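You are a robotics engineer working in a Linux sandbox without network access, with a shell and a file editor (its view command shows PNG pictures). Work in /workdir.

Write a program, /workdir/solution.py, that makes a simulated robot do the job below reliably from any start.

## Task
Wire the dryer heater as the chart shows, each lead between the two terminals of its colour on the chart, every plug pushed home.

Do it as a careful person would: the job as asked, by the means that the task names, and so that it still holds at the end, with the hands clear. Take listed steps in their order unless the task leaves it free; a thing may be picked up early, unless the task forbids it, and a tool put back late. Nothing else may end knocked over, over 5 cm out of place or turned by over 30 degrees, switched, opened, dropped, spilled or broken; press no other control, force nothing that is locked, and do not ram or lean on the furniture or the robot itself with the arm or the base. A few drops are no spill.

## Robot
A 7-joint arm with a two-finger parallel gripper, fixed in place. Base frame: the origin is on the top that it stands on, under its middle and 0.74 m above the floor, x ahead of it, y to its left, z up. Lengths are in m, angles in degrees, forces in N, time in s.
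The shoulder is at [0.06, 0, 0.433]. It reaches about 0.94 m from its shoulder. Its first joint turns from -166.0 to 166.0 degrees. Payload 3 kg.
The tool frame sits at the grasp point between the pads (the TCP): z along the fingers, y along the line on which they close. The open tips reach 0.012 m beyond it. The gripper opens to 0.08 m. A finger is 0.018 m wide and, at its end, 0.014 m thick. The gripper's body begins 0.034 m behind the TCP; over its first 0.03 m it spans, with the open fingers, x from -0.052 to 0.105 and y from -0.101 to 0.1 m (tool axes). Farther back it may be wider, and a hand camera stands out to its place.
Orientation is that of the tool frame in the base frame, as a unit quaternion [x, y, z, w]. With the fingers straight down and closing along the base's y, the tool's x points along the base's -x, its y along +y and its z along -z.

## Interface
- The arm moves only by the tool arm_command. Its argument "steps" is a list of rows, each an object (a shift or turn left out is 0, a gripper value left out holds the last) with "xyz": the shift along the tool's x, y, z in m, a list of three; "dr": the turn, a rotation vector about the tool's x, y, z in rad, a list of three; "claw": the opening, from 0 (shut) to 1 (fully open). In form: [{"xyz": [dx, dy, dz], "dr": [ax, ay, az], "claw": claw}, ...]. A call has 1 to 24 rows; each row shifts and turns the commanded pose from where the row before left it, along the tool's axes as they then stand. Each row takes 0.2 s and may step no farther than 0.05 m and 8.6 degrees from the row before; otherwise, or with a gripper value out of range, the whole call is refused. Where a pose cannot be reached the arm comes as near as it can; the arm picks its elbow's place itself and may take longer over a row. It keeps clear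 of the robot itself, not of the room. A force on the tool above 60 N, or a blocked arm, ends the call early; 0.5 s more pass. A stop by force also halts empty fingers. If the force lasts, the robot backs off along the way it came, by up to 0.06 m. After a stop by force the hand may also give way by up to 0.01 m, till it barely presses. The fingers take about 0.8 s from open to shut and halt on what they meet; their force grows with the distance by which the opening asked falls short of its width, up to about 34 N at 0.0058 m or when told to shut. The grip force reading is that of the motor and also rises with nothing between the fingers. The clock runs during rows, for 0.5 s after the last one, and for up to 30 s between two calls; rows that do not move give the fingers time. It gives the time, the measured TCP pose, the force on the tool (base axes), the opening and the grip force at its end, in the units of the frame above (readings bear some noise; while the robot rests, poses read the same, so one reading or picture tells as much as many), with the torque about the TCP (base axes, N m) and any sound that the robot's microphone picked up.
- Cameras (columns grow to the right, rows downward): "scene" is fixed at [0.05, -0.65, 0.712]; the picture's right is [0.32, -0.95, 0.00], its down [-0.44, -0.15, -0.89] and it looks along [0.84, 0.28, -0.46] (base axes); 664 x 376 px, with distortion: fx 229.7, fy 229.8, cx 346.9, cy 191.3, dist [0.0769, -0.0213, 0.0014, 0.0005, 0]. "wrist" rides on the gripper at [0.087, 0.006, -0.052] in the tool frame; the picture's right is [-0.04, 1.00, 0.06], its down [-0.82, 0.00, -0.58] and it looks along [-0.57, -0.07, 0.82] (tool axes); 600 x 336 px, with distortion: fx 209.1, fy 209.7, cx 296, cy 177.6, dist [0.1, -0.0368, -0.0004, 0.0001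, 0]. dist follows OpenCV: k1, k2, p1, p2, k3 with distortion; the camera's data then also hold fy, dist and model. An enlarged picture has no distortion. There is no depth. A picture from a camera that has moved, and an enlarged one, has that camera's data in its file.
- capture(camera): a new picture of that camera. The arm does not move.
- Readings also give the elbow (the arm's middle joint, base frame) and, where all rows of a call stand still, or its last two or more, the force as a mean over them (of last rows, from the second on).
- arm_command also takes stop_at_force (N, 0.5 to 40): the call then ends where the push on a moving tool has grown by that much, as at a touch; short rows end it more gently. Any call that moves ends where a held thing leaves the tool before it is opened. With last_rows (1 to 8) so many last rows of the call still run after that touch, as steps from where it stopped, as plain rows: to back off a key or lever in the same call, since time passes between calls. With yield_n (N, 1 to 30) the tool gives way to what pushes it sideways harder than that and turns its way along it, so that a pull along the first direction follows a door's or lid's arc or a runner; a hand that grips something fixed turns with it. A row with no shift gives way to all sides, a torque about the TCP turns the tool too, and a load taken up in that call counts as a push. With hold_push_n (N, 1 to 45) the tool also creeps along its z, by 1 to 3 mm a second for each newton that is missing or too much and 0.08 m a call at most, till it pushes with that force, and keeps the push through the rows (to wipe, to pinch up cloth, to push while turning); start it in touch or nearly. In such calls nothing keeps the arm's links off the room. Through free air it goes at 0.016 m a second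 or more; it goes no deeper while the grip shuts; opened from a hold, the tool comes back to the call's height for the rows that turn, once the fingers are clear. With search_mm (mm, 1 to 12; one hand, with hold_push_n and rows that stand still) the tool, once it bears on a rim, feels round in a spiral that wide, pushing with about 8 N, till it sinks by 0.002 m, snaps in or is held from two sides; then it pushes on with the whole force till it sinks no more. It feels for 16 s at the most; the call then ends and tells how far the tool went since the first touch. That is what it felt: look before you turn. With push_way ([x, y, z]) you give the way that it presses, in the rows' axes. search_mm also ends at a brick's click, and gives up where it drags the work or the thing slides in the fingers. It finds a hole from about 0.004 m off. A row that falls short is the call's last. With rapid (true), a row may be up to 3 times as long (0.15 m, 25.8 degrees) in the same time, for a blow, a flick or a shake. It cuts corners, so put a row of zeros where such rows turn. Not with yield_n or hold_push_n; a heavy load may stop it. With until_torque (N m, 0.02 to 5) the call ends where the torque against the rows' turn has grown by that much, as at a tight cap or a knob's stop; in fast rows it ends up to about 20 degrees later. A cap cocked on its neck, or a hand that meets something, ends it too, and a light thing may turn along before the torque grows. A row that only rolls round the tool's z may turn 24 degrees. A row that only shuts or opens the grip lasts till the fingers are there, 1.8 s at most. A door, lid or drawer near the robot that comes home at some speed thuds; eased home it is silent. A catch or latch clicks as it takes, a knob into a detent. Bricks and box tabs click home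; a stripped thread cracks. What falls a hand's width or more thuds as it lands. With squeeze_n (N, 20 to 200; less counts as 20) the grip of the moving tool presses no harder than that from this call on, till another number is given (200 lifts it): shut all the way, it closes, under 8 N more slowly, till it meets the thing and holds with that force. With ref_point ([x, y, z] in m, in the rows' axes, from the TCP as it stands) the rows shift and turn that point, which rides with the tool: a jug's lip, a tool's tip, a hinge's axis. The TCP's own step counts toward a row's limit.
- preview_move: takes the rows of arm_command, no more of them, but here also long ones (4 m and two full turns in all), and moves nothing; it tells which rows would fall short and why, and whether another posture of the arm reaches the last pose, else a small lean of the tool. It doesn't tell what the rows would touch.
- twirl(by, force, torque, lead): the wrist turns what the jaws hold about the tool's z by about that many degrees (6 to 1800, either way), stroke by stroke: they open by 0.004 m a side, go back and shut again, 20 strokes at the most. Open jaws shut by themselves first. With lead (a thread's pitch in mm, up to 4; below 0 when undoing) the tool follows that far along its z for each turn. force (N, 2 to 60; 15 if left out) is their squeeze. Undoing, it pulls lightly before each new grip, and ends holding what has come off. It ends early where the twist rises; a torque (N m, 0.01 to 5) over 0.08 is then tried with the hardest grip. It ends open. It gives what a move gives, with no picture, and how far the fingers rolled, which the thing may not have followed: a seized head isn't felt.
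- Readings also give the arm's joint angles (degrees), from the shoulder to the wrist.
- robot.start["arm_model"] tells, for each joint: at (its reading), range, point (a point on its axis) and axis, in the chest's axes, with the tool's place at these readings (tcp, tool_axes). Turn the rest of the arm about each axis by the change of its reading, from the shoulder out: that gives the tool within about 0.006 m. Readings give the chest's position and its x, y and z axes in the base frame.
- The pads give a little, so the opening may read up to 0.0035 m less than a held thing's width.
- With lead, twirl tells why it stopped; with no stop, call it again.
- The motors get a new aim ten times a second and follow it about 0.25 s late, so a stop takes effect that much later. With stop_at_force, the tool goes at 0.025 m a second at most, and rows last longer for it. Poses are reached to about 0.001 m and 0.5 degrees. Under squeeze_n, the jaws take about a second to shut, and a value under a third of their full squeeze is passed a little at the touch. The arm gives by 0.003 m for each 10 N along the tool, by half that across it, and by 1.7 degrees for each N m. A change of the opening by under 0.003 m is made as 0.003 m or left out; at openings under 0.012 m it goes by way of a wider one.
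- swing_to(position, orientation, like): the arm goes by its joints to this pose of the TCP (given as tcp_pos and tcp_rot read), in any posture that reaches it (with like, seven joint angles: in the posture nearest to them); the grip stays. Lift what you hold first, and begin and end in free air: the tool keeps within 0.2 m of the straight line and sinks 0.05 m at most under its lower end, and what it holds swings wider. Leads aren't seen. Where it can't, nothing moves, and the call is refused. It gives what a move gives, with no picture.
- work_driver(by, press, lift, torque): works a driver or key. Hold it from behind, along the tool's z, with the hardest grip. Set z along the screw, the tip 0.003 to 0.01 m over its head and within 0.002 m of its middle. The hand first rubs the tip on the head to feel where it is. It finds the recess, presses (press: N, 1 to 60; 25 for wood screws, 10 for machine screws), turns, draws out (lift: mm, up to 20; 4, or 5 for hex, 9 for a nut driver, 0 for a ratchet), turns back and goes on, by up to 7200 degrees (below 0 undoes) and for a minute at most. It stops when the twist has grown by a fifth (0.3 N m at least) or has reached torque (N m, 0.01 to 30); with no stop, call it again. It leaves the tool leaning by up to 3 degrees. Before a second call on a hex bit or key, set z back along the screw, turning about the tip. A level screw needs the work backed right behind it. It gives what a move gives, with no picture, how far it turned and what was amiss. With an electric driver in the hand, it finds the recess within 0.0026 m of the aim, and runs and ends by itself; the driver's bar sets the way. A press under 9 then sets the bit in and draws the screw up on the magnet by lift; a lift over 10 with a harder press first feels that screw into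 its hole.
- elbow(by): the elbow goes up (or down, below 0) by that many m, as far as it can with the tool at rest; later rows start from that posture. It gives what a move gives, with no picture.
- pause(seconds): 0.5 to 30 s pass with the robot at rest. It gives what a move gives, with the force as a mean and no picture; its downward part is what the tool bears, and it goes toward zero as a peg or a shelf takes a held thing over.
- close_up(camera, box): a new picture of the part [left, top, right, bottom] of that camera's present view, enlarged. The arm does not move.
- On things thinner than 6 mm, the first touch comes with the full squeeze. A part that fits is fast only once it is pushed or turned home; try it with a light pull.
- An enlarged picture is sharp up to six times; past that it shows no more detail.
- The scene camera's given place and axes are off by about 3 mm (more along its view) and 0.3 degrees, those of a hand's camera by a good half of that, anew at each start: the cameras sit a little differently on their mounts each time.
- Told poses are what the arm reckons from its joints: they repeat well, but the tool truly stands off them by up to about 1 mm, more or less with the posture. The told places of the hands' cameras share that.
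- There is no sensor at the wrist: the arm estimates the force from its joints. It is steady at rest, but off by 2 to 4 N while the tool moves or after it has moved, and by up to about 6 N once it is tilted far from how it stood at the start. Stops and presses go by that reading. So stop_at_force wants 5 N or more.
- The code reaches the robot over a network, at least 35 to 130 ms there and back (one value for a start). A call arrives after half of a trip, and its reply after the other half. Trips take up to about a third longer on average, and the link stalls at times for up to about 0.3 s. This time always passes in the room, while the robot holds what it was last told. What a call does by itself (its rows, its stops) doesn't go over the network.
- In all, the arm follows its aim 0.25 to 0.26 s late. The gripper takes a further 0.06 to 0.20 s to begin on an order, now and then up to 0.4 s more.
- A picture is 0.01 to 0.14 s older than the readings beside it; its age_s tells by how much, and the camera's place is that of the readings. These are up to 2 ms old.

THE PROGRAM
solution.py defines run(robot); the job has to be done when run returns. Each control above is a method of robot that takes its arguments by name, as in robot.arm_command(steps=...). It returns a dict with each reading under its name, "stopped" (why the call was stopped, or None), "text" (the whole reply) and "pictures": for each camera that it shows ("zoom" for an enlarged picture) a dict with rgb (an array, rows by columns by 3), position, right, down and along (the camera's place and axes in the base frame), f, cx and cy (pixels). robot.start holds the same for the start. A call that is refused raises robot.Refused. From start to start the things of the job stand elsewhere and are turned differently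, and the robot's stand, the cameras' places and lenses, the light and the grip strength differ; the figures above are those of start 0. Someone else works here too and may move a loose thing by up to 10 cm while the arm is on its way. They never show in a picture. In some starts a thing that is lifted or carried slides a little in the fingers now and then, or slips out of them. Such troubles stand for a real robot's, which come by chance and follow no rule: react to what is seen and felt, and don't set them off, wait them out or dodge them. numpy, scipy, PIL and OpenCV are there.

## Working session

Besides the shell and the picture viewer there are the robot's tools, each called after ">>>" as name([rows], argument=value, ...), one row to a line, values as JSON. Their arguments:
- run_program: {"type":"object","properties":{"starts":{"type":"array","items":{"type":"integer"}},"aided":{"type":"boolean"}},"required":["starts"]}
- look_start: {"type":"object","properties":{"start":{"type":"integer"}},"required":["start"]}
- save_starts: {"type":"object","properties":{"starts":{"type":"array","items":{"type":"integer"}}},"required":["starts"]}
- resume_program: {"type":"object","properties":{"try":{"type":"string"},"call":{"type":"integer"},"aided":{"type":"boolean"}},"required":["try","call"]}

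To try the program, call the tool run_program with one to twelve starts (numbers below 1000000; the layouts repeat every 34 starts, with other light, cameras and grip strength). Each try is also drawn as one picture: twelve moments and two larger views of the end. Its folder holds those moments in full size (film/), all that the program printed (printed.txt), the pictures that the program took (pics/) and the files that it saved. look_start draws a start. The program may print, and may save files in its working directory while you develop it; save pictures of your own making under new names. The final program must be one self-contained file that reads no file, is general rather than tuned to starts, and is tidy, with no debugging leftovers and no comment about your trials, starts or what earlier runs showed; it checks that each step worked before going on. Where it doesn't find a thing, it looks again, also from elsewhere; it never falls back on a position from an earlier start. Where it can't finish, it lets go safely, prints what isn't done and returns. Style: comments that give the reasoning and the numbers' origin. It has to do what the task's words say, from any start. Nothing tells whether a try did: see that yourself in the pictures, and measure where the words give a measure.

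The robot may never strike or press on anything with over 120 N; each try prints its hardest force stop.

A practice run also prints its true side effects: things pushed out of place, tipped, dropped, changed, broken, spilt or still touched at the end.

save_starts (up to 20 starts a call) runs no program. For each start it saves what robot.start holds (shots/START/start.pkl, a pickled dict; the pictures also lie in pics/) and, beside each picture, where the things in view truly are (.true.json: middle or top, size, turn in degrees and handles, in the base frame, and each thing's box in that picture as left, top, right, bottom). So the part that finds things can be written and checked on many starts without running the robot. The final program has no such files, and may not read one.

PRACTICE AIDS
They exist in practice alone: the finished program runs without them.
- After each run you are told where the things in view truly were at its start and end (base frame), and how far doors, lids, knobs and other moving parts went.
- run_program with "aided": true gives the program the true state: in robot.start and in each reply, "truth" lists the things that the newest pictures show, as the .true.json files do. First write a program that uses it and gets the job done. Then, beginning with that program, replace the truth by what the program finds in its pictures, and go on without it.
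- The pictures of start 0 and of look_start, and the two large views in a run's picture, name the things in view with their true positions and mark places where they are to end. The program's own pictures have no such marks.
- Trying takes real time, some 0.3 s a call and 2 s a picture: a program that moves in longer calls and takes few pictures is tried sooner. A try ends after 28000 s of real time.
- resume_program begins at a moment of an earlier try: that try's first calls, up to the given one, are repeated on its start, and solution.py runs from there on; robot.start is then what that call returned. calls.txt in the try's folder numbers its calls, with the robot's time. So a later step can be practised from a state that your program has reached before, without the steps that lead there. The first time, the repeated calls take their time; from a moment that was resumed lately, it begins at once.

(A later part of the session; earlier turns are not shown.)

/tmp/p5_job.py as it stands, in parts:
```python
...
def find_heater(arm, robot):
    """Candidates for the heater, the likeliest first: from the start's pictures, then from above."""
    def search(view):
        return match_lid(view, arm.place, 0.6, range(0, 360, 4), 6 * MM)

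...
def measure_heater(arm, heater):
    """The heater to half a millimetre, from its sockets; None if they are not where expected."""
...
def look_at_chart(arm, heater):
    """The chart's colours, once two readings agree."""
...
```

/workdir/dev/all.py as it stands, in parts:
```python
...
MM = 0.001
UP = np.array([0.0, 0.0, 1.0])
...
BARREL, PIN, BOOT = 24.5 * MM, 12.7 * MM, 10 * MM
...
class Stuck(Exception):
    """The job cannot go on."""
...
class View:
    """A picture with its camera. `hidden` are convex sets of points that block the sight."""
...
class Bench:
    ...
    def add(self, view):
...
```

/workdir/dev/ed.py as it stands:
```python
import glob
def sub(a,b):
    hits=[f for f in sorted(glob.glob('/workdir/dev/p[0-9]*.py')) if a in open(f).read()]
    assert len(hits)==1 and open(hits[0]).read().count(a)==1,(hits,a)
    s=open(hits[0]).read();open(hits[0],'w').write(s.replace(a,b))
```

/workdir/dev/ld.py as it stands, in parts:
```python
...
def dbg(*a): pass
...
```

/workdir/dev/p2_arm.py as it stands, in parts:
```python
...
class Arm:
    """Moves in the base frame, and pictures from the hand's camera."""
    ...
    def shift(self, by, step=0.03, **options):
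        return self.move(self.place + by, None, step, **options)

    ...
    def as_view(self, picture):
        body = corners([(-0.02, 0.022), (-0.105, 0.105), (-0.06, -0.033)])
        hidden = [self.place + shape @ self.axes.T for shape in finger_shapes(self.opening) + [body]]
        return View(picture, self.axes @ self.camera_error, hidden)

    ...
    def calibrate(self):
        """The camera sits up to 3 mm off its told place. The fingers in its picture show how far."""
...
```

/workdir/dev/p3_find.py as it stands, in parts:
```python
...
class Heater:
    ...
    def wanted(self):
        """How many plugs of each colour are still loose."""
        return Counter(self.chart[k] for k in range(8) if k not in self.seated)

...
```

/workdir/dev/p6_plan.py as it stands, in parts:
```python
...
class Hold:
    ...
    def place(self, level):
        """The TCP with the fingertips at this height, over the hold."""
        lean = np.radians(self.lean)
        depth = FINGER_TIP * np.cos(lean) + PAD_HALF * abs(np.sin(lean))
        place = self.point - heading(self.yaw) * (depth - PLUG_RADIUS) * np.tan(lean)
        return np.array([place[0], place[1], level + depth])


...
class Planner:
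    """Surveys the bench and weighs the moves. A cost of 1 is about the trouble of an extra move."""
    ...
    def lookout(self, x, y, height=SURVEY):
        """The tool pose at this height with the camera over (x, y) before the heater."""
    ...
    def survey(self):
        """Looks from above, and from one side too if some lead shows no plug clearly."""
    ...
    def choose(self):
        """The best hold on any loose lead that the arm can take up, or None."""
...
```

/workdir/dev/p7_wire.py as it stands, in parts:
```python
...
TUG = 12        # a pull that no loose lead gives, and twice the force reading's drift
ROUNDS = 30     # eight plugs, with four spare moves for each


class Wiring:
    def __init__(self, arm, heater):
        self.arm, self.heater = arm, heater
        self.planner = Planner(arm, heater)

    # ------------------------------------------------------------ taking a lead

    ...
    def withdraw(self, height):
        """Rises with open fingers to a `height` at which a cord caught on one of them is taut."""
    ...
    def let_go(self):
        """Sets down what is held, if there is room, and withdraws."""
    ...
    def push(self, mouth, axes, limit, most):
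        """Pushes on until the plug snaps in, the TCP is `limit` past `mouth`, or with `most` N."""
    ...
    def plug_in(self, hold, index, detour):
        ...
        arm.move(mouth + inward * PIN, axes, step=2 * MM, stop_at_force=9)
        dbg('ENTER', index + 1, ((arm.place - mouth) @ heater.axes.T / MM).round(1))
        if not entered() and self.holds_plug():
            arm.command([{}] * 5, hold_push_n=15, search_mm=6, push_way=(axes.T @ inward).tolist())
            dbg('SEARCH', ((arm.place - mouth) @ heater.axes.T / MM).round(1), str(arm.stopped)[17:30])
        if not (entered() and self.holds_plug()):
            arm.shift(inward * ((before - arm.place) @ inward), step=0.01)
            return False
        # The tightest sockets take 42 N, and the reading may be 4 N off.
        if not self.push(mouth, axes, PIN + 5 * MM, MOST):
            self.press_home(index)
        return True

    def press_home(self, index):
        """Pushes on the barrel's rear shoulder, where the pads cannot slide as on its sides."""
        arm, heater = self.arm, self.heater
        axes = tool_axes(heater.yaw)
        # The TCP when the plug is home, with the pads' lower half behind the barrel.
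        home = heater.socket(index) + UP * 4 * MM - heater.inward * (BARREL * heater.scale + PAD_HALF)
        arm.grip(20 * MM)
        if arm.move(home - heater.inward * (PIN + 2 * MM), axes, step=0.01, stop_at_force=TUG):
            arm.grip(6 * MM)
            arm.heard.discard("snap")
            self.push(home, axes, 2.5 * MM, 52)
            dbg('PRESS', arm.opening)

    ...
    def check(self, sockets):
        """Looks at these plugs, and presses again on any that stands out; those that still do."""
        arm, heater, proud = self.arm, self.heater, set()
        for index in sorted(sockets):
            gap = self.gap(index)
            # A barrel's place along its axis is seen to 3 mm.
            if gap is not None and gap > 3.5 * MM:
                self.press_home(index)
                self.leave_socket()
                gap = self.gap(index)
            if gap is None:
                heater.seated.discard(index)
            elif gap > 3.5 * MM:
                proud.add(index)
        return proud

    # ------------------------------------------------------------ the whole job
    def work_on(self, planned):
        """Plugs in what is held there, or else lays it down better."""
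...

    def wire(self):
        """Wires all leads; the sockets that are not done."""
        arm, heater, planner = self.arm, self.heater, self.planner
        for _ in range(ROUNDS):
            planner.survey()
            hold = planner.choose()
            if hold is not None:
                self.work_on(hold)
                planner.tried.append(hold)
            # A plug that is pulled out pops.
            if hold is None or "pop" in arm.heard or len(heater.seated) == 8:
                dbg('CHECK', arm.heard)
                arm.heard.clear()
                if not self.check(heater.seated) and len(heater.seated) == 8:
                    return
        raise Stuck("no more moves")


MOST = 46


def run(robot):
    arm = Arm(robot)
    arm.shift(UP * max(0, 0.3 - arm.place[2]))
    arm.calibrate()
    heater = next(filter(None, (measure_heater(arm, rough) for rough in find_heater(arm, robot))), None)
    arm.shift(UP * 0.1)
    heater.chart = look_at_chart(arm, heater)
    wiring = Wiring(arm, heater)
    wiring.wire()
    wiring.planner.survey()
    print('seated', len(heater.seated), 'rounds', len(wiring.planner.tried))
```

```bash
cd /workdir; cat dev/p3_find.py dev/p5_job.py
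```

```text
# ---------------------------------------------------------------- the heater

HOVER = 0.125       # TCP height over the bench at which the fingers clear the heater's lid
SURVEY = 0.305      # the same from which the camera takes in all the leads
CARRY = 0.08        # the same for the blocks and the plugs in them


class Heater:
    """Its frame; the colour that each socket is to get (`chart`); those filled (`seated`)."""

    def __init__(self, origin, yaw, scale=1.0):
        self.origin, self.yaw, self.scale = np.asarray(origin, float), yaw, scale
        self.inward = heading(yaw)
        self.right = np.cross(self.inward, UP)
        self.axes = np.array([self.right, self.inward, UP])
        self.level = self.origin[2]
        self.chart, self.seated = [], set()

    def at(self, x, y, z):
        return self.origin + np.array([x, y, z]) @ self.axes

    def local(self, points):
        return (points - self.origin) @ self.axes.T

    def box(self, *spans):
        return self.origin + corners(spans) @ self.axes

    def socket(self, index):
        return self.at(SOCKET_X[index] * self.scale, 0, SOCKET_Z * self.scale)

    def over(self, place, height=HOVER):
        return np.array([place[0], place[1], self.level + height])

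    def open_sockets(self, colour):
        return [k for k in range(8) if self.chart[k] == colour and k not in self.seated]

    def wanted(self):
        """How many plugs of each colour are still loose."""
        return Counter(self.chart[k] for k in range(8) if k not in self.seated)

    def anchor(self, colour):
        """Where the cord leaves the plug that is already in, if one is."""
        for index in self.seated:
            if self.chart[index] == colour:
                return self.socket(index) - self.inward * (BARREL + BOOT) * self.scale
        return None

    def solids(self):
        """Boxes in the heater's frame: the row of blocks, the body, the seated plugs."""
        boxes = [[(-0.158, 0.158), (0, 0.02), (0.027, 0.056)],
                 [(-0.17, 0.17), (0.02, 0.095), (0, HEATER_TOP + MM)]]
        boxes += [[(SOCKET_X[k] - 0.007, SOCKET_X[k] + 0.007), (-BARREL - BOOT, 0),
                   (SOCKET_Z - 0.006, SOCKET_Z + 0.006)] for k in self.seated]
        return np.array(boxes) * self.scale

    def fixtures(self):
        """What must not be taken for a loose lead in a picture."""
        return [self.box(*box) for box in self.solids()] + [corners(PLATE), FOOT]

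    def room(self, place, axes):
        """The hand's least distance from the heater, the chart behind it and the robot's plate."""
        hand = place + HAND @ axes.T
        local = self.local(hand)
        # The hand comes from above, so it cannot get under anything either.
        gaps = [box_gap(local, [x, y, (-1, z[1])]) for x, y, z in self.solids()]
        return min(*gaps, 0.085 - local[:, 1].max(), box_gap(hand, [*PLATE[:2], (-1, 1)]))


def lid_cues(rgb):
    """Brightness and yellowness, as logarithms, so that light and colour cast only shift them."""
    log = np.log(smooth(rgb, 0.6) + 12)
    return log[..., 0] + log[..., 1], log[..., 1] - log[..., 2]


def lid_pattern(cell):
    """The heater's lid (336 x 72 mm): grey, with a lettered white strip and a yellow plate."""
    lid = np.full((72, 336, 3), 135, np.float32)
    lid[1:30] = 215
    lid[41:66, 224:319] = 190, 170, 65
    for middle, half in zip(BLOCK_X / MM + 168, (20, 30, 16, 35)):
        lid[20:29, int(middle - half):int(middle + half)] = 140
    for middle in SOCKET_X / MM + 168:
        lid[3:18, int(middle - 4):int(middle + 5)] = 110
    size = round(336 * MM / cell), round(72 * MM / cell)
    return lid_cues(cv2.resize(lid, size, interpolation=cv2.INTER_AREA))


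def match_lid(view, middle, reach, yaws, cell, scales=(1.02,)):
    """The best likeness (-1 to 1) of the lid within `reach` of `middle`, and the heater there."""
    pattern = lid_pattern(cell)
    window = np.full(pattern[0].shape, 1 / pattern[0].size, np.float32)
    best = -1.0, None
    for yaw, scale in itertools.product(yaws, scales):
        frame = Heater([middle[0], middle[1], -5 * MM], yaw, scale)
        xs = np.arange(-reach - 0.168, reach + 0.168, cell) * scale
        ys = np.arange(-reach - 0.036, reach + 0.036, cell) * scale
        rgb, seen = view.sample(lattice(frame.at(0, 0, HEATER_TOP * scale),
                                        frame.right, xs, frame.inward, ys))
        score = sum(cv2.matchTemplate(cue, wanted, cv2.TM_CCOEFF_NORMED)
                    for cue, wanted in zip(lid_cues(rgb), pattern)) / 2
        score[cv2.matchTemplate(seen.astype(np.float32), window, cv2.TM_CCORR) < 0.8] = -1
        row, column = np.unravel_index(score.argmax(), score.shape)
        if score[row, column] > best[0]:
            # The lid's front edge lies 22 mm behind the sockets.
            origin = frame.at(xs[column] + (168 * MM - cell / 2) * scale,
                              ys[row] - (22 * MM + cell / 2) * scale, 0)
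            best = float(score[row, column]), Heater(origin, yaw, scale)
    return best


def ring_score(grey, cell):
    """High where a dark hole (radius 1.7 mm) lies within a brighter metal ring (2.3 mm)."""
    steps = np.arange(-round(3 * MM / cell), round(3 * MM / cell) + 1) * cell
    radius = np.hypot(steps, steps[:, None])
    quarter = (np.arctan2(steps[:, None], steps) // (np.pi / 2)) % 4
    log = np.log(grey + 15)

    def mean(where):
        return cv2.filter2D(log, -1, where.astype(np.float32) / where.sum())

    ring = (radius > 1.9 * MM) & (radius < 2.7 * MM)
    return np.min([mean(ring & (quarter == q)) for q in range(4)], 0) - mean(radius < 1.3 * MM)


def find_ring(view, heater, expected, reach):
    """The middle of the socket near `expected`, in the plane of the blocks' faces, or None."""
    cell = 0.25 * MM
    steps = np.arange(-reach - 3 * MM, reach + 3 * MM, cell)
    points = lattice(expected, heater.right, steps, UP, steps)
    rgb, seen = view.sample(points)
    score = ring_score(rgb.mean(-1), cell) * ndimage.minimum_filter(seen, 21, mode="constant")
    peak = np.unravel_index(score.argmax(), score.shape)
    if score[peak] < 0.2:
        return None
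    # The true middle is the point about which the picture is most nearly round.
    angles = np.radians(np.arange(0, 360, 15))[:, None]
    spokes = (np.arange(0.4, 3.5, 0.3)[:, None, None] * MM
              * (np.cos(angles) * heater.right + np.sin(angles) * UP))
    plane = np.array([heater.right, UP]) * MM

    def unevenness(offset):
        grey = view.sample(points[peak] + offset @ plane + spokes)[0].mean(-1)
        return grey.var(1).mean() / (grey.var() + 1e-6)

    fit = minimize(unevenness, [0, 0], method="Nelder-Mead", options={
        "initial_simplex": [[0, 0], [0.3, 0], [0, 0.3]], "xatol": 0.02, "fatol": 0.01})
    return points[peak] + fit.x @ plane if fit.fun < 0.4 else None


def find_rings(view, heater):
    """The sockets of a roughly known heater in one picture: {index: point on its line of sight}."""
    cell = 0.5 * MM
    xs, zs = np.arange(-0.19, 0.19, cell), np.arange(-0.035, 0.035, cell)
    middle = heater.at(0, 0, SOCKET_Z * heater.scale)
    rgb, seen = view.sample(lattice(middle, heater.right, xs, UP, zs))
    score = np.clip(ring_score(rgb.mean(-1), cell), 0, 0.5) * seen
    score = cv2.dilate(score, np.ones((7, 7), np.uint8))
    best, found = 0, None
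    for scale, slope in itertools.product(np.arange(0.9, 1.16, 0.01), np.arange(-0.05, 0.051, 0.01)):
        # The row as a whole is sought within 22 mm (44 cells), so that no letter passes for a hole.
        x, z = SOCKET_X * scale, SOCKET_X * slope
        cells = zip(np.searchsorted(zs, z), np.searchsorted(xs, x))
        total = sum(score[r - 44:r + 45, c - 44:c + 45] for r, c in cells)
        if total.max() > best:
            best = total.max()
            row, column = np.argwhere(total == best).mean(0)
            found = x + (column - 44) * cell, z + (row - 44) * cell
    rings = {index: find_ring(view, heater, middle + x * heater.right + z * UP, 4 * MM)
             for index, (x, z) in enumerate(zip(*found))} if found else {}
    return {index: ring for index, ring in rings.items() if ring is not None}


def fit_heater(rough, sightings):
    """The heater whose sockets lie on these lines of sight (index, camera, point); and the misfit."""
    def posed(x):
        return Heater(rough.origin + x[:3] * MM, rough.yaw + x[3], rough.scale + x[4] / 100)

    def misses(x):
        heater = posed(x)
        return np.concatenate([np.cross(heater.socket(index) - camera, unit(point - camera)) / MM
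                               for index, camera, point in sightings])

    fit = least_squares(misses, np.zeros(5), loss="soft_l1", f_scale=0.5)
    return posed(fit.x), np.median(np.linalg.norm(fit.fun.reshape(-1, 3), axis=1)) * MM


# ---------------------------------------------------------------- measuring before the work

def find_heater(arm, robot):
    """Candidates for the heater, the likeliest first: from the start's pictures, then from above."""
    def search(view):
        return match_lid(view, arm.place, 0.6, range(0, 360, 4), 6 * MM)

    # The lid's likeness is over 0.7 where it is in full view; other things stay below.
    found = [search(View(robot.start["pictures"]["scene"])),
             search(arm.as_view(robot.start["pictures"]["wrist"]))]
    ahead = yaw_of(arm.place - SHOULDER)
    for turn, good in ((None, 0.8), (0, 0.72), (35, 0.72), (-35, 0.72), (70, 0.65), (-70, 0), (0, 0)):
        if turn is not None:
            spot = SHOULDER * [1, 1, 0] + heading(ahead + turn) * 0.42
            arm.travel(*arm.looking_pose(spot, ahead + turn, 85, 0.46))
            arm.settle()
            found.append(search(arm.picture()))
        found.sort(key=lambda candidate: candidate[0])
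        dbg('lid', [round(c[0], 2) for c in found])
        if found[-1][0] > good:
            yield found.pop()[1]


def measure_heater(arm, heater):
    """The heater to half a millimetre, from its sockets; None if they are not where expected."""
    def measure(looks, find):
        sightings = []
        for pose, xs in looks:
            if arm.travel(*pose):
                arm.settle()
                keep('rings', 0)
                view = arm.close_up(heater.box(xs, (0,), (0.02, 0.06)))
                rings = find(view)
                dbg('rings', [k for k in rings if rings[k] is not None])
                sightings += [(index, view.place, ring) for index, ring in rings.items() if ring is not None]
        # More than eight sightings cannot all come from one place.
        if len(sightings) < 11:
            return None
        fitted, misfit = fit_heater(heater, sightings)
        dbg('heater', fitted.origin, round(fitted.yaw, 2), round(fitted.scale, 4), misfit)
        keep('h', (fitted.origin, fitted.yaw, fitted.scale))
        return fitted if misfit < 2 * MM and abs(fitted.scale - 1) < 0.15 else None

    heater = measure([(arm.looking_pose(heater.at(0.02 * side, 0, SOCKET_Z), heater.yaw + 25 * side, 50, 0.27),
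                       (-0.18, 0.18)) for side in (-1, 0, 1)], lambda view: find_rings(view, heater))
    if heater is None:
        return None
    # The arm's own error changes with its posture, so the hand now stands as it will to plug in.
    return measure([((heater.at(x, -0.06, 0.08), tool_axes(heater.yaw)), (x - 0.07, x + 0.07))
                    for x in np.linspace(0.125, -0.125, 6)],
                   lambda view: {index: find_ring(view, heater, heater.socket(index), 6 * MM) for index in range(8)})


def look_at_chart(arm, heater):
    """The chart's colours, once two readings agree."""
    readings = []
    for x, dip, reach in ((0, 25, 0.36), (0, 30, 0.32), (-0.12, 28, 0.3), (0.12, 28, 0.3),
                          (0, 20, 0.5), (-0.2, 22, 0.36), (0.2, 22, 0.36)):
        # It stands behind the heater. Aiming over its middle keeps the fingertips off the dots.
        arm.travel(*arm.looking_pose(heater.at(x, 0.26, 0.17), heater.yaw, dip, 0.44))
        arm.settle()
        keep('chart', 0)
        colours = read_chart(arm.close_up(heater.box((x - reach, x + reach), (0.2,), (0.05, 0.25))), heater)
        dbg('chart', colours)
        if colours and colours in readings:
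            return colours
        readings.append(colours)
    raise Stuck("the chart could not be read")
```

```bash
cd /workdir; cat dev/p4_see.py; python3 dev/t_plan.py 020_start24 "[305,363]" 2>&1 | tail -20
```

```text
# ---------------------------------------------------------------- the chart and the leads

COLOURS = ("black", "red", "yellow", "blue")


def ramp(value, low, high):
    return np.clip((value - low) / (high - low), 0, 1)


def disc(radius):
    return cv2.getStructuringElement(cv2.MORPH_ELLIPSE, (2 * radius + 1,) * 2)


def grow(mask, radius):
    return cv2.dilate(mask.astype(np.uint8), disc(radius)) > 0


def evened(rgb):
    """Tones in which an edge is about as strong in shade and in glare as in plain light."""
    return np.sqrt(rgb) + 7 * ramp(rgb, 180, 255)


def colour_shares(rgb, seen):
    """How far (0 to 1) each millimetre cell of a flat map has each of the COLOURS."""
    # The bench's colour is the median over 52 mm, and ratios to it cancel light and colour cast.
    # What is not in sight is chequered black and white, which leaves a median as it is.
    chequer = 255 * (np.indices(seen.shape) // 4).sum(0) % 510
    small = np.where(seen[..., None], rgb, chequer[..., None])[2::4, 2::4].astype(np.uint8)
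    bench = cv2.resize(cv2.medianBlur(small, 13), seen.shape[::-1]).astype(np.float32)
    r, g, b = np.moveaxis((rgb + 10) / (bench + 10), -1, 0)
    light = (r + g) / 2

    def share(contrast, least):
        # An edge lies at half of the contrast nearby, or of the least that such a lead has.
        return ramp(contrast / np.maximum(cv2.dilate(contrast, disc(3)), least), 0.35, 0.6)

    red = share(r - g, 0.45) * ramp(g / r, 0.8, 0.7)
    blue = np.maximum(share(b - r, 0.7), ramp(b / r, 2.0, 2.5)) * ramp(r - 0.3 * (b - r), 0.85, 0.65)
    # The camera flattens colours near white. On a yellowish bench only a lead's rims may be
    # tinted; its middle then counts where it stands out from the shade around it.
    tint = np.minimum(r, g) - b - 0.2 * np.maximum(1 - g, 0)
    tint /= np.clip((230 - bench[..., 2]) / 120, 0.1, 1)
    ridge = share(cv2.morphologyEx(light, cv2.MORPH_TOPHAT, disc(10)), 0.27)
    ridge *= ramp(cv2.dilate(tint, disc(4)), 0.12, 0.2) * ramp(light - b, -0.2, -0.1)
    yellow = np.maximum(ridge, ramp(tint, 0.2, 0.34)) * ramp(light - b / 4, 0.68, 0.73) * (1 - red)
    # Shade keeps the bench's warm tint; black plastic is neutral even in its highlights.
    black = ramp(light - 0.7 * (b - r), 0.56, 0.4) * ramp(light, 0.8, 0.7) * (1 - np.maximum(red, blue))
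    # Closing fills the highlight, up to 4 mm wide, that runs along a barrel.
    shares = np.stack([black, red, yellow, blue], -1) * seen[..., None]
    return cv2.morphologyEx(shares, cv2.MORPH_CLOSE, disc(2))


def read_chart(view, heater):
    """The colour (an index into COLOURS) of each of the eight terminals, or None.

    The chart draws the terminals as dots in a line, in pairs like the sockets and in their order.
    """
    # Ink is what a spot lacks of the paper's red, green and blue; glare weakens all three alike.
    rgb = smooth(view.rgb, 0.7) + 10
    ink = 1 - rgb / cv2.morphologyEx(smooth(rgb, 1.5), cv2.MORPH_CLOSE, disc(15))
    inks = unit([(1, 1, 1), (0.2, 1, 1), (0, 0.2, 1), (1, 0.7, 0.1)])
    strength = ink.max(-1) * view.clear
    inked = strength > np.maximum(0.55 * cv2.dilate(strength, disc(3)), 0.12)
    depth = smooth(ndimage.distance_transform_edt(inked), 1)
    dots = [(depth[row, column], column, row, np.argmax(inks @ ink[row, column]))
            for row, column in np.argwhere((depth > 2.2) & (depth == ndimage.maximum_filter(depth, 13)))]
    rightward = np.diff(view.project([heater.at(-0.1, 0.2, 0.15), heater.at(0.1, 0.2, 0.15)]), axis=0)[0]
    dots = np.array(sorted(dots, reverse=True)[:150]).reshape(-1, 4)
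    size, places, colours = dots[:, 0], dots[:, 1:3], dots[:, 3].astype(int)
    for first, last in itertools.permutations(range(len(dots)), 2):
        line = places[last] - places[first]
        if line @ unit(rightward) <= 0.6 * np.linalg.norm(line):
            continue
        along = (places - places[first]) @ line / (line @ line)
        off = np.linalg.norm(places - places[first] - along[:, None] * line, axis=1)
        # Letters and the drawn wires are less than half as thick as the dots.
        usual = size[first] + along * (size[last] - size[first])
        row = np.flatnonzero((abs(along - 0.5) < 0.51) & (off < 0.6 * usual)
                             & (abs(size - usual) < 0.3 * usual))
        row = row[np.argsort(along[row])]
        if sorted(colours[row]) == [0, 0, 1, 1, 2, 2, 3, 3]:
            gaps = np.diff(along[row])
            if (gaps[1::2] > np.maximum(gaps[:-1:2], gaps[2::2])).all() and gaps.max() < 0.25:
                return colours[row].tolist()
    return None


class Plug:
    """`middle` is the middle of the barrel; `axis` points along the pin; `score` is up to 1."""

    def __init__(self, colour, middle, axis, score=0.0):
        self.colour, self.middle, self.axis, self.score = colour, middle, axis, score
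        self.cord = []

    def bend(self):
        """The leads keep their U shape: up to 1 if it bends to this plug's right, to -1 if left."""
        return np.clip(sum(yaw - self.cord[0][1] for _, yaw in self.cord[:45]) / 2000, -1, 1)


def sight_plug(view, rough, reach, turns):
    """The barrel near `rough` in one close view, in the plane through it that faces the camera.

    Its two sides are sharp edges a diameter apart, whatever the colours, highlights and shadows.
    """
    cell = 0.2 * MM
    along, across = (np.arange(-half - reach, half + reach, cell) for half in (BARREL, 2 * PLUG_RADIUS))
    length, radius = round(BARREL / cell) | 1, round(PLUG_RADIUS / cell)
    inside = (abs(across) <= reach)[:, None] & (abs(along) <= reach)
    side = unit(np.cross(rough.axis, rough.middle - view.place))
    steps = np.arange(-50, 51) * MM
    own = colour_shares(*view.sample(lattice(rough.middle, rough.axis, steps, side, steps)))[..., rough.colour]
    best = Plug(rough.colour, rough.middle, rough.axis)
    for turn in np.radians(turns):
        axis, normal = (np.cos(turn) * a + np.sin(turn) * b for a, b in ((rough.axis, side), (side, -rough.axis)))
        points = lattice(rough.middle, axis, along, normal, across)
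        rgb, seen = view.sample(points)
        root = cv2.blur(np.sqrt(rgb), (7, 1))
        step = np.linalg.norm(np.roll(root, 1, 0) - np.roll(root, -1, 0), axis=-1)
        step = np.maximum(step - cv2.blur(step, (1, 9)), 0)
        edge = cv2.blur(cv2.blur(step / (step + 0.3) * seen, (length, 1)), (25, 1))
        # The radius varies by some percent; the weaker side counts most.
        sides = np.max([np.sqrt(np.abs(np.roll(edge, a, 0) * np.roll(edge, -b, 0)))
                        for a in range(radius - 2, radius + 3) for b in (a, a + 1)], axis=0)
        cells = ((points - rough.middle) @ np.transpose([rough.axis, side]) - steps[0]) / MM
        colour = cv2.remap(own, cells.astype(np.float32), None, cv2.INTER_LINEAR)
        colour = cv2.blur(colour, (length, 2 * radius + 1))
        score = sides * (0.3 + 0.7 * ramp(colour, 0, 0.7)) * inside
        peak = np.unravel_index(score.argmax(), score.shape)
        if score[peak] > best.score:
            best = Plug(rough.colour, points[peak], axis, float(score[peak]))
    return best


def fit_plug(plug, views):
    """The plug in space: each of two views gives a plane that holds its axis."""
    for reach, turns in ((12 * MM, np.arange(-21, 22, 1.5)), (3 * MM, np.arange(-2, 2.1, 0.4))):
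        seen = [sight_plug(view, plug, reach, turns) for view in views]
        if not all(s.score for s in seen):
            return Plug(plug.colour, plug.middle, plug.axis)
        rays = [unit(s.middle - view.place) for s, view in zip(seen, views)]
        normals = [unit(np.cross(s.axis, ray)) for s, ray in zip(seen, rays)]
        axis = unit(np.cross(*normals))
        # The place along the axis is seen less sharply, so it has a tenth of the weight.
        planes = np.vstack([normals, 0.1 * np.cross(normals, rays)])
        middle = np.linalg.lstsq(planes, (planes * ([s.middle for s in seen] * 2)).sum(1), rcond=None)[0]
        plug = Plug(plug.colour, middle, axis * np.sign(axis @ plug.axis), min(s.score for s in seen))
    return plug


class Bench:
    """The bench as seen from above, in millimetre cells of the heater's frame."""

    XS, YS = np.arange(-640, 640) * MM, np.arange(-400, 120) * MM

    def __init__(self, heater, front=None):
        self.heater, self.front, self.camera = heater, front, None
        self.points = lattice(heater.at(0, 0, PLUG_RADIUS), heater.right, self.XS,
                              heater.inward, self.YS)
        self.shares = np.zeros(self.points.shape[:2] + (len(COLOURS),), np.float32)
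        self.seen = np.zeros(self.points.shape[:2], bool)
        self.edges = np.zeros(self.points.shape[:2], np.float32)
        self.leads = self.shares > 0

    def add(self, view):
        rgb, seen = view.sample(self.points)
        self.camera = view.place
        if self.front is None:
            # The bench's front edge runs along the heater, and the floor beyond it is darker.
            rows = np.median(np.sqrt(rgb[:, abs(self.XS) < 0.15]).mean(-1), axis=1)
            drop = (rows[8:] - rows[:-8]) * (self.YS[4:-4] < -0.17)
            self.front = self.YS[4 + drop.argmax()] if drop.max() > 1 else self.YS[0]
        seen &= (self.YS > self.front + 3 * MM)[:, None]
        step = np.linalg.norm(cv2.morphologyEx(evened(rgb), cv2.MORPH_GRADIENT, disc(1)), axis=-1)
        shares = colour_shares(rgb, seen)
        fresh = seen & ~self.seen
        self.shares[fresh], self.edges[fresh] = shares[fresh], ramp(step[fresh], 0.7, 2.2)
        self.seen |= seen
        # Leads, unlike patches of light and shade, have sharp edges.
        self.leads = self.shares * cv2.dilate(self.edges, disc(2))[..., None] > 0.5

    def drop_shadows(self):
        """Clears the map of what is under 45 mm long or is a dark seam along a coloured lead."""
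        black, coloured = self.leads[..., 0].copy(), self.leads[..., 1:].any(-1)
        self.leads[..., 0] &= ~grow(coloured, 3)
        for colour, lead in enumerate(np.moveaxis(self.leads, -1, 0)):
            # Growing by 6 mm joins a cord's pieces where another one crosses it.
            labels, _ = ndimage.label(grow(lead, 6))
            cores = labels * (lead if colour else lead & ~grow(coloured, 6))
            lead &= np.isin(labels, [label for label, box in enumerate(ndimage.find_objects(cores), 1)
                                     if box and np.hypot(*lead[box].shape) > 45])
        self.leads[..., 0] = black & grow(self.leads[..., 0], 8)

    def cells(self, points):
        x, y, _ = np.moveaxis(self.heater.local(points), -1, 0)
        return (np.clip(np.rint((y - self.YS[0]) / MM).astype(int), 0, len(self.YS) - 1),
                np.clip(np.rint((x - self.XS[0]) / MM).astype(int), 0, len(self.XS) - 1))

    def behind(self, points):
        """The spots of the map against which points over the bench are seen."""
        rays = points - self.camera
        return self.camera + rays * (self.points[0, 0, 2] - self.camera[2]) / rays[..., 2:]

    def may_hold(self, points):
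        """For points over the bench: which colours of lead show there; whether they are seen."""
        cells = self.cells(self.behind(points))
        return self.leads[cells], self.seen[cells][..., None]

    def plugs(self, colour):
        """The loose plugs of a colour, the clearest first."""
        own = self.shares[..., colour]
        # Blurred by 3 mm a cord keeps half of its colour, a barrel nine tenths.
        middles = self.points[::2, ::2][smooth(own, 3)[::2, ::2] > 0.55]
        # Another lead that lies across a plug speaks neither for it nor against it.
        maybe = np.maximum(own, 0.7 * self.shares.max(-1))
        scores = []
        axes = [heading(yaw) for yaw in range(0, 360, 6)]
        for axis in axes:
            def shade(layer, along, across):
                offsets = lattice(0, axis, along, np.cross(UP, axis), across) * MM * self.heater.scale
                return layer[self.cells(middles[:, None, None] + offsets)]

            # A highlight along one side makes a barrel look narrower.
            barrel = np.mean([shade(maybe, range(-10, 11, 4), (-half, half)).min(1)
                              for half in (3, 4)], axis=(0, 2))
            flanks = shade(own, range(-10, 11, 4), (-9, -7, 7, 9)).mean((1, 2))
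            front = shade(own, (17, 20), (-5, -3.5, 3.5, 5)).mean((1, 2))
            beyond_pin = shade(own, (29, 33, 37), (-3, 0, 3)).max(1).mean(1)
            boot = shade(maybe, (-15, -18, -21, -24), (-1, 1)).mean((1, 2))
            cord = shade(maybe, (-29, -33, -37), (-4, -2, 0, 2, 4)).max(1).mean(1)
            sides = np.minimum(*(shade(self.edges, range(-10, 11, 4), side * np.arange(5, 8)).max(1).mean(1)
                                 for side in (-1, 1)))
            shape = barrel * (2 + boot + cord) / 4 - 0.3 * flanks - 0.5 * front - 0.15 * beyond_pin
            mine = ramp(shade(own, range(-10, 11, 4), (-3, 0, 3)).mean((1, 2)), 0.2, 0.6)
            scores.append(shape * mine * (0.3 + 0.7 * sides))
        scores, found = np.array(scores), []
        while scores.size and scores.max() > 0.42:
            turn, best = np.unravel_index(scores.argmax(), scores.shape)
            plug = Plug(colour, middles[best], axes[turn], scores.max())
            rear = plug.middle - plug.axis * (BARREL / 2 + BOOT)
            plug.cord = self.trace(colour, rear, yaw_of(plug.axis))
            found.append(plug)
            along = (middles - middles[best]) @ axes[turn]
            across = (middles - middles[best]) @ np.cross(UP, axes[turn])
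            scores[:, (abs(along) < 24 * MM) & (abs(across) < 9 * MM)] = 0
        return found

    def trace(self, colour, point, yaw):
        """A cord from a plug's rear on, each 5 mm as far as it is seen: (point, yaw toward it)."""
        own = smooth(np.maximum(self.shares[..., colour], 0.4 * self.shares.max(-1)), 1)
        turns, path = np.arange(-33, 34, 3), []
        while len(path) < 75:
            ways = np.array([-heading(yaw + turn) for turn in turns])
            ahead = own[self.cells(point + np.arange(3, 14, 2)[:, None, None] * MM * ways)].mean(0)
            best = np.argmax(ahead - 0.002 * abs(turns))
            if ahead[best] < 0.42:
                break
            point, yaw = point + 5 * MM * ways[best], yaw + turns[best]
            path.append((point, yaw))
        return path

    def hidden_plugs(self, colour):
        """Where the cord from a seated plug leads: a guess for when its other plug is not seen."""
        anchor = self.heater.anchor(colour)
        path = [] if anchor is None else self.trace(colour, self.behind(anchor), self.heater.yaw)
        if len(path) < 20:
            return []
        end, yaw = path[-1]
        plug = Plug(colour, end - heading(yaw) * max(CORD - 5 * MM * len(path), 0), -heading(yaw))
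        plug.cord = [(point, yaw + 180) for point, yaw in reversed(path)]
        return [plug]
020_start24 305 yellow d 0 skew 0 cost -2.91 cl 0.00 socket -3.00 7 [] t 1.6 1.1
020_start24 363 yellow d 0 skew 0 cost -2.90 cl 0.00 socket -3.00 7 [] t 1.2 1.1
```

```bash
cd /workdir/dev; python3 - <<'EOF'
from ed import sub
s=open('p7_wire.py').read()
i=s.index('    def wire(self):')
s=s[:i]+'''    def wire(self):
        """Goes on till all eight plugs are seen to be home."""
        arm, heater, planner = self.arm, self.heater, self.planner
        idle = 0
        for _ in range(ROUNDS):
            planner.survey()
            hold = planner.choose()
            idle = idle + 1 if hold is None else 0
            if hold is not None:
                self.work_on(hold)
                planner.tried.append(hold)
            # A plug that is pulled out pops.
            if idle == 1 or "pop" in arm.heard or not heater.wanted():
                dbg('CHECK', arm.heard)
                arm.heard.clear()
                self.check(heater.seated)
                if not self.unfinished():
                    return
            # By now the bench has been seen from every lookout.
            if idle > 3:
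                raise Stuck("no lead was found that the hand can take")
        raise Stuck(f"{ROUNDS} moves were not enough")

    def unfinished(self):
        return sorted(set(range(8)) - self.heater.seated | self.proud)

    def stand_clear(self):
        """Lets go of anything that is still held, and takes the hand up and away."""
        if self.arm.opening < 0.016:
            self.let_go()
        else:
            self.withdraw(SURVEY)


def run(robot):
    arm, wiring = Arm(robot), None
    try:
        wiring = Wiring(arm, size_up(arm))
        wiring.wire()
        print("All eight plugs are home.")
    except (Stuck, robot.Refused) as trouble:
        terminals = [index + 1 for index in (wiring.unfinished() if wiring else range(8))]
        print(f"Terminals {terminals} are not wired: {trouble}")
    try:
        if wiring:
            wiring.stand_clear()
    except (Stuck, robot.Refused) as trouble:
        print(f"The hand is not clear of the work: {trouble}")
    dbg('END', wiring.planner.survey(), len(wiring.planner.tried)); print('rounds', len(wiring.planner.tried))
'''
open('p7_wire.py','w').write(s)
sub('''ROUNDS = 30     # eight plugs, with four spare moves for each
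''','''PUSH = 46       # the tightest sockets take 42 N, and the reading may be 4 N off
ROUNDS = 40     # eight plugs, with four spare moves for each
''')
sub('''        # The tightest sockets take 42 N, and the reading may be 4 N off.
        if not self.push(mouth, axes, PIN + 5 * MM, MOST):''','''        if not self.push(mouth, axes, PIN + 5 * MM, PUSH):''')
sub("self.push(home, axes, 2.5 * MM, 52)","self.push(home, axes, 2.5 * MM, PUSH + 6)")
sub('''        self.planner = Planner(arm, heater)
''','''        self.planner = Planner(arm, heater)
        self.proud = set()
''')
sub('''        """Looks at these plugs, and presses again on any that stands out; those that still do."""
        arm, heater, proud = self.arm, self.heater, set()
        for index in sorted(sockets):
            gap = self.gap(index)''','''        """Looks at these plugs, and presses again on any that stands proud."""
        for index in sorted(sockets):
            self.proud.discard(index)
            gap = self.gap(index)''')
sub('''                heater.seated.discard(index)
            elif gap > 3.5 * MM:
                proud.add(index)
        return proud
''','''                self.heater.seated.discard(index)
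            elif gap > 3.5 * MM:
                self.proud.add(index)
''')
sub('def find_heater(arm, robot):','def find_heater(arm):')
sub('''    found = [search(View(robot.start["pictures"]["scene"])),
             search(arm.as_view(robot.start["pictures"]["wrist"]))]''','''    pictures = arm.robot.start["pictures"]
    found = [search(View(pictures["scene"])), search(arm.as_view(pictures["wrist"]))]''')
s=open('p5_job.py').read()
s=s.rstrip('\n')+'''


def size_up(arm):
    """The heater, measured, with the colours that the chart gives its sockets."""
    arm.shift(UP * max(0, SURVEY - arm.place[2]))
    arm.calibrate()
    for rough in find_heater(arm):
        heater = measure_heater(arm, rough)
        arm.shift(UP * 0.1)
        if heater is not None:
            heater.chart = look_at_chart(arm, heater)
            return heater
    raise Stuck("the heater was not found")
'''
open('p5_job.py','w').write(s)
EOF
cd ..; dev/mk; cat dev/tx; cat dev/ld.py | head -40
```

```text
#!/usr/bin/env python3
# compact log; plain rounds are one word each.  -v: everything
import sys,re
full='-v' in sys.argv
for r in [a for a in sys.argv[1:] if a[0]!='-']:
    r=r.split('/')[-1];rounds=[''];n=0
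    for l in open(f'/workdir/runs/{r}/dbg.txt'):
        m=re.match(r' +#(\d+)',l)
        if m: n=int(m[1])
        if m and ('thud' in l or ' pop' in l or 'limit' in l or 'left' in l or 'blocked' in l): rounds[-1]+=f' !{n}'+l[l.rindex(']')+1:].rstrip()[:60]
        if l.startswith('SURVEY'): sn=n;rounds[-1]+=' S'
        if not re.match('[A-Z]',l) or l.startswith('SURVEY'): continue
        l=re.sub(r'\.(?=[ \]])','',re.sub(' +',' ',l.strip())).replace('[ ','[').replace(' ]',']').replace("{'snap'}",'snap')
        l=l.replace('dist 0 ','').replace('skew 0 ','').replace('lean 0 ','').replace('clutter 0.00','').replace('BETTER 0 0 0.0','').replace('score ','').replace('pitch ','p').replace('yaw ','y').replace('BETTER','B').replace('clutter ','cl').replace('cost ','c').replace('dist ','d').replace('skew ','s').replace('lean ','l')
        l=re.sub(r'TOUCH \[\S+ \S+ (\S+)\]',r'T\1',l);l=re.sub(r'FIT \[\S+ \S+ (\S+)\]',r'z\1',l);l=re.sub(r'GAP (\d) \[\S+ (\S+) \S+\]',r'g\1:\2',l)
        l=re.sub(r'GRIP (\S+)',lambda m:'G%.1f'%(1000*float(m[1])),l)
        if l.startswith('HOLD'): rounds.append(f'@{sn} '+l[5:])
        elif l.startswith('CHECK'): rounds.append(l)
        else: rounds[-1]+=' '+l[:60]
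    out='== '+r
    for t in rounds:
        m=re.fullmatch(r'@\d+ (\w{3})\w* [^TF]* T\S+ \S+ G\S+(?: VIA \S+)? ENTER (\d) \[[^\]]*\] PUSH \S+ (\d+)N snap( S)?',t)
        if not full and t.startswith('CHECK'): t=re.sub(r' g\d:-?[012](\.\d)? 0\.[6-9]\d?\b',' .',t)
        out+=f" {m[1]}{m[2]}/{m[3]}"+"v"*("VIA" in t) if m and not full else '\n  '+t+' |' if t.strip()!='S' else ''
    print(re.sub(' +',' ',out))
import sys,pickle,glob,time,os;sys.path.insert(0,'/workdir/dev')
from mont import mont
exec(compile(''.join(open(f).read() for f in sorted(glob.glob('/workdir/dev/p[0-9]*.py'))),'/workdir/dev/all.py','exec'))
open('/workdir/dev/all.py','w').write(''.join(open(f).read() for f in sorted(glob.glob('/workdir/dev/p[0-9]*.py'))))
np.set_printoptions(precision=2,suppress=True,linewidth=200)
class _R: pass
def load(run):
    """returns log, list of dict(view, tag, n, place, axes, opening, truth)"""
    L=pickle.load(open(f'/workdir/runs/{run}/log.pkl','rb'))
    for e in L:
        if 'reply' in e:
            for p in e['reply']['pictures'].values(): p['rgb']=cv2.imdecode(p['rgb'],1)
    r=_R();r.start=L[0]['reply'];arm=Arm(r);V=[];tag=(None,None);K={}
    for e in L[1:]:
        if e['call']=='keep':
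            tag=(e['name'],e['value']);K[e['name']]=e['value']
            if e['name']=='camera_error': arm.camera_error=e['value']
            continue
        o=e['reply']
        if 'tcp_pos' in o: arm.note(o)
        for p in o['pictures'].values():
            V.append(dict(view=arm.as_view(p),pic=p,tag=tag[0],val=tag[1],n=e['n'],place=arm.place,axes=arm.axes,opening=arm.opening,truth=o.get('truth'),K=dict(K),joints=arm.joints,where=e.get('where')))
    return L,V
def bgr(v): return np.clip(v.rgb if hasattr(v,'rgb') else v,0,255).astype(np.uint8)[...,::-1].copy()
PAL=np.array([[0,0,0],[0,0,255],[0,200,230],[255,80,0]],float)
def showb(b,plugs=(),crop=True):
    im=np.full(b.seen.shape+(3,),120.);im[b.seen]=255
    for c in range(4): im+=b.shares[...,c:c+1]*(PAL[c]-im)
    im=im.astype(np.uint8)
    pt=lambda p:tuple(int(v) for v in b.cells(p))[::-1]
    for p in plugs:
        cv2.arrowedLine(im,pt(p.middle),pt(p.middle+p.axis*.03),(0,200,0),1,tipLength=.3)
        for q,_ in b.cord(p): cv2.circle(im,pt(q),1,(255,0,255),-1)
    im=im[::-1].copy()
    for p in plugs:
        x,y=pt(p.middle+p.axis*.04);cv2.putText(im,'%d'%(getattr(p,'score',0)*100),(x-8,im.shape[0]-y),0,.4,(0,120,0),1)
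    return im
def dbg(*a): pass
def keep(*a): pass
```

>>> run_program(starts=[14,40,2])

```text
start 14: the program ran to its end; ended at 1247 s after 832 calls; force stops 0; side effects: none; picture: runs/024_start14/film.png
truly, at the start (base frame, m): yellow lead middle [0.668, 0.193, -0.001]; yellow plug middle [0.707, 0.098, 0.002], turned -173.0 degrees; yellow plug middle [0.651, 0.091, 0.002], turned -173.0 degrees; black lead middle [0.61, 0.049, -0.001]; black plug middle [0.664, -0.039, 0.002], turned -164.0 degrees; black plug middle [0.61, -0.055, 0.002], turned -164.0 degrees; red lead middle [0.443, 0.039, 0.0]; red plug middle [0.513, -0.036, 0.002], turned -152.0 degrees; red plug middle [0.464, -0.06, 0.002], turned -154.0 degrees; blue lead middle [0.367, 0.063, 0.0]; blue plug middle [0.366, -0.035, 0.002], turned 160.0 degrees; blue plug middle [0.313, -0.03, 0.002], turned 165.0 degrees
truly, at the end (base frame, m): yellow lead middle [0.468, 0.003, 0.028]; yellow plug middle [0.405, -0.078, 0.042], turned -177.0 degrees; yellow plug middle [0.545, -0.071, 0.042], turned -177.0 degrees; black lead middle [0.577, 0.019, 0.022]; black plug middle [0.67, -0.065, 0.042], turned -177.0 degrees; black plug middle [0.493, -0.072, 0.042], turned -177.0 degrees; red lead middle [0.606, 0.019, 0.01]; red plug middle [0.634, -0.067, 0.042], turned -177.0 degrees; red plug middle [0.582, -0.069, 0.042], turned -177.0 degrees; blue lead middle [0.409, 0.019, 0.021]; blue plug middle [0.457, -0.075, 0.042], turned -177.0 degrees; blue plug middle [0.369, -0.079, 0.042], turned -177.0 degrees; wiring chart middle [0.42, -0.35, 0.134], turned 165.0 degrees
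All eight plugs are home.
rounds 21
real 1220 cpu 63

start 40: the program ran to its end; ended at 679 s after 500 calls; force stops 0; side effects: none; picture: runs/024_start40/film.png
truly, at the start (base frame, m): yellow lead middle [0.222, -0.1, -0.002]; yellow plug middle [0.217, 0.002, 0.001], turned -13.0 degrees; yellow plug middle [0.271, -0.011, 0.001], turned -13.0 degrees; black lead middle [0.422, -0.011, -0.002]; black plug middle [0.339, 0.048, 0.001], turned 39.0 degrees; black plug middle [0.383, 0.083, 0.001], turned 38.0 degrees; red lead middle [0.484, -0.059, -0.001]; red plug middle [0.475, 0.042, 0.001], turned -8.0 degrees; red plug middle [0.53, 0.032, 0.001], turned -13.0 degrees; blue lead middle [0.666, -0.016, -0.002]; blue plug middle [0.648, 0.085, 0.001], turned -6.0 degrees; blue plug middle [0.704, 0.08, 0.001], turned -6.0 degrees
truly, at the end (base frame, m): yellow lead middle [0.518, 0.064, 0.026]; yellow plug middle [0.566, 0.156, 0.038], turned 12.0 degrees; yellow plug middle [0.434, 0.127, 0.039], turned 13.0 degrees; black lead middle [0.415, 0.12, 0.081]; black plug middle [0.316, 0.101, 0.039], turned 12.0 degrees; black plug middle [0.483, 0.137, 0.039], turned 12.0 degrees; red lead middle [0.396, 0.02, 0.019]; red plug middle [0.351, 0.108, 0.038], turned 12.0 degrees; red plug middle [0.4, 0.119, 0.038], turned 12.0 degrees; blue lead middle [0.575, 0.06, 0.019]; blue plug middle [0.517, 0.145, 0.039], turned 12.0 degrees; blue plug middle [0.6, 0.163, 0.039], turned 12.0 degrees; wiring chart middle [0.329, 0.354, 0.131], turned 12.0 degrees
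All eight plugs are home.
rounds 8
real 827 cpu 35

start 2: the program ran to its end; ended at 851 s after 570 calls; force stops 0; side effects: none; picture: runs/024_start2/film.png
truly, at the start (base frame, m): yellow lead middle [0.363, 0.232, -0.007]; yellow plug middle [0.261, 0.231, -0.004], turned 75.0 degrees; yellow plug middle [0.276, 0.285, -0.004], turned 75.0 degrees; black lead middle [0.314, 0.315, -0.007]; black plug middle [0.217, 0.357, -0.004], turned 40.0 degrees; black plug middle [0.26, 0.393, -0.004], turned 40.0 degrees; red lead middle [0.341, 0.444, -0.007]; red plug middle [0.266, 0.513, -0.004], turned 32.0 degrees; red plug middle [0.314, 0.542, -0.004], turned 32.0 degrees; blue lead middle [0.447, 0.584, -0.007]; blue plug middle [0.346, 0.601, -0.004], turned 65.0 degrees; blue plug middle [0.37, 0.651, -0.004], turned 65.0 degrees; wiring chart middle [-0.045, 0.564, 0.118], turned 62.0 degrees
truly, at the end (base frame, m): yellow lead middle [0.298, 0.477, 0.02]; yellow plug middle [0.264, 0.572, 0.034], turned 59.0 degrees; yellow plug middle [0.195, 0.457, 0.034], turned 60.0 degrees; black lead middle [0.257, 0.389, 0.014]; black plug middle [0.135, 0.354, 0.034], turned 60.0 degrees; black plug middle [0.22, 0.499, 0.034], turned 59.0 degrees; red lead middle [0.246, 0.354, 0.015]; red plug middle [0.154, 0.383, 0.034], turned 60.0 degrees; red plug middle [0.178, 0.427, 0.034], turned 60.0 degrees; blue lead middle [0.341, 0.517, 0.017]; blue plug middle [0.238, 0.53, 0.034], turned 60.0 degrees; blue plug middle [0.28, 0.603, 0.034], turned 60.0 degrees; wiring chart middle [-0.045, 0.564, 0.118], turned 62.0 degrees
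All eight plugs are home.
rounds 12
real 849 cpu 42
```

```bash
cd /workdir; dev/tx runs/024_*
```

```text
== 024_start14 red2/16
 @87 red [16 -71] d67 c-1.66 CORD 1 -2 0.72 T-1 -4.6 G1.6 LAY [-208 -131] 48 S | red3/11 blu8/10
 @227 blue [5 -135] d107 c-1.43 CORD 0 10 0.77 T7.3 -8.3 G1.6 LAY [154 -179] 104 S | blu6/23 yel4/10 yel7/13
 @392 black [-78 -68] d47 l12 c5.28 cl1.44 CORD 0 -4 0.27 FAILED S |
 @404 black [-78 -68] d47 s180 l-35 c6.22 cl1.53 CORD 2 -4 0.51 B 180 -35 0.11 T2.9 1.3 T2.6 1.0 G0.0 FAILED S |
 @438 black [-113 -165] d137 c6.45 cl2.35 CORD 1 -4 0.62 B 0 0 0.75 T3 1.4 T3.1 1.5 FAILED S |
 @464 black [-72 -85] d67 l12 c6.60 cl3.44 CORD 1 -4 0.59 B 0 12 0.26 T2.7 1.1 T2.4 0.8 G0.0 FAILED S |
 @492 black [-69 -110] d87 c4.92 cl1.37 CORD 1 -4 0.56 B 0 0 0.2 T3.3 1.7 T3.2 1.6 FAILED S |
 @518 black [-75 -91] d67 s180 l-20 c6.04 cl1.35 CORD 1 -4 0.51 B 180 -20 0.03 T2.5 0.9 T2.3 0.7 G0.0 FAILED S |
 @551 black [-70 -110] d87 s180 l-20 c6.21 cl1.47 CORD 1 -4 0.49 B 180 -20 0.17 T2.3 0.7 T2.2 0.6 G0.0 FAILED S |
 @592 black [-137 -68] d37 s180 l-35 c6.72 cl2.46 CORD 2 -4 0.45 B 180 -35 0.04 T-0.9 -2.5 G0.6 FAILED S |
 @624 black [-133 -88] d57 l12 c7.12 cl3.55 CORD 1 -4 0.66 B 0 12 0.28 T2.6 1.0 T2.3 0.7 G0.0 FAILED S |
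 @652 black [-141 -68] d37 s-20 l12 c6.06 cl1.39 CORD 1 -4 0.55 B -20 12 0.15 T3.2 1.6 T2.4 0.8 G1.6 LAY [-183 -195] 3 S |
 @685 black [-85 -177] d97 c1.95 CORD 0 -4 0.57 T-0.6 -2.2 G2.8 LAY [30 -259] 18 S |
 @717 black [-81 -206] c0.02 z6.5 y35 p0.4 0.87 T-0.9 -7.4 G10.4 ENTER 1 [-0.3 2 0.2] SEARCH [-0.6 15.2 1.4] it sank and PUSH 15.2 2N snap S | bla5/15
 CHECK snap . . . . . . . . S END None 21 |
== 024_start2 bla5/10 bla1/11 yel4/14 yel7/15 blu6/14 blu8/10
 @294 red [-6 -165] d137 c4.07 CORD 1 -4 0.79 T-0.4 -2.0 G3.0 LAY [-61 -231] 87 S |
 @338 red [17 -162] d47 c4.66 CORD 1 -4 0.77 T-0.5 -2.1 G2.7 LAY [207 -199] 6 S |
 @372 red [111 -210] d37 c2.82 CORD 0 -2 0.81 T-0.6 -4.2 G2.4 LAY [-159 -186] -3 S | red2/14v
 @464 red [-60 -173] d67 c-1.59 CORD 1 -4 0.75 T-0.5 -2.1 G3.0 LAY [-26 -194] -103 S | red3/12
 CHECK snap . . . . . . . . S END None 12 |
== 024_start40 bla5/31 bla1/19 blu6/22 blu8/31
 @240 red [-5 -108] s-20 c2.87 cl1.10 z5 y-17 p-4.3 0.53 B 0 0 0.7 T-1.2 -6.4 G9.9 ENTER 2 [0.3 3.3 -1.4] PUSH 12.7 38N snap SNAG 0 SNAG 0.1 S | red3/27 yel4/22 yel7/27
 CHECK snap g1:-3.1 0.61 g2:0.9 0.45 . . g5:3.1 0.83 . . . S END None 8 |
```

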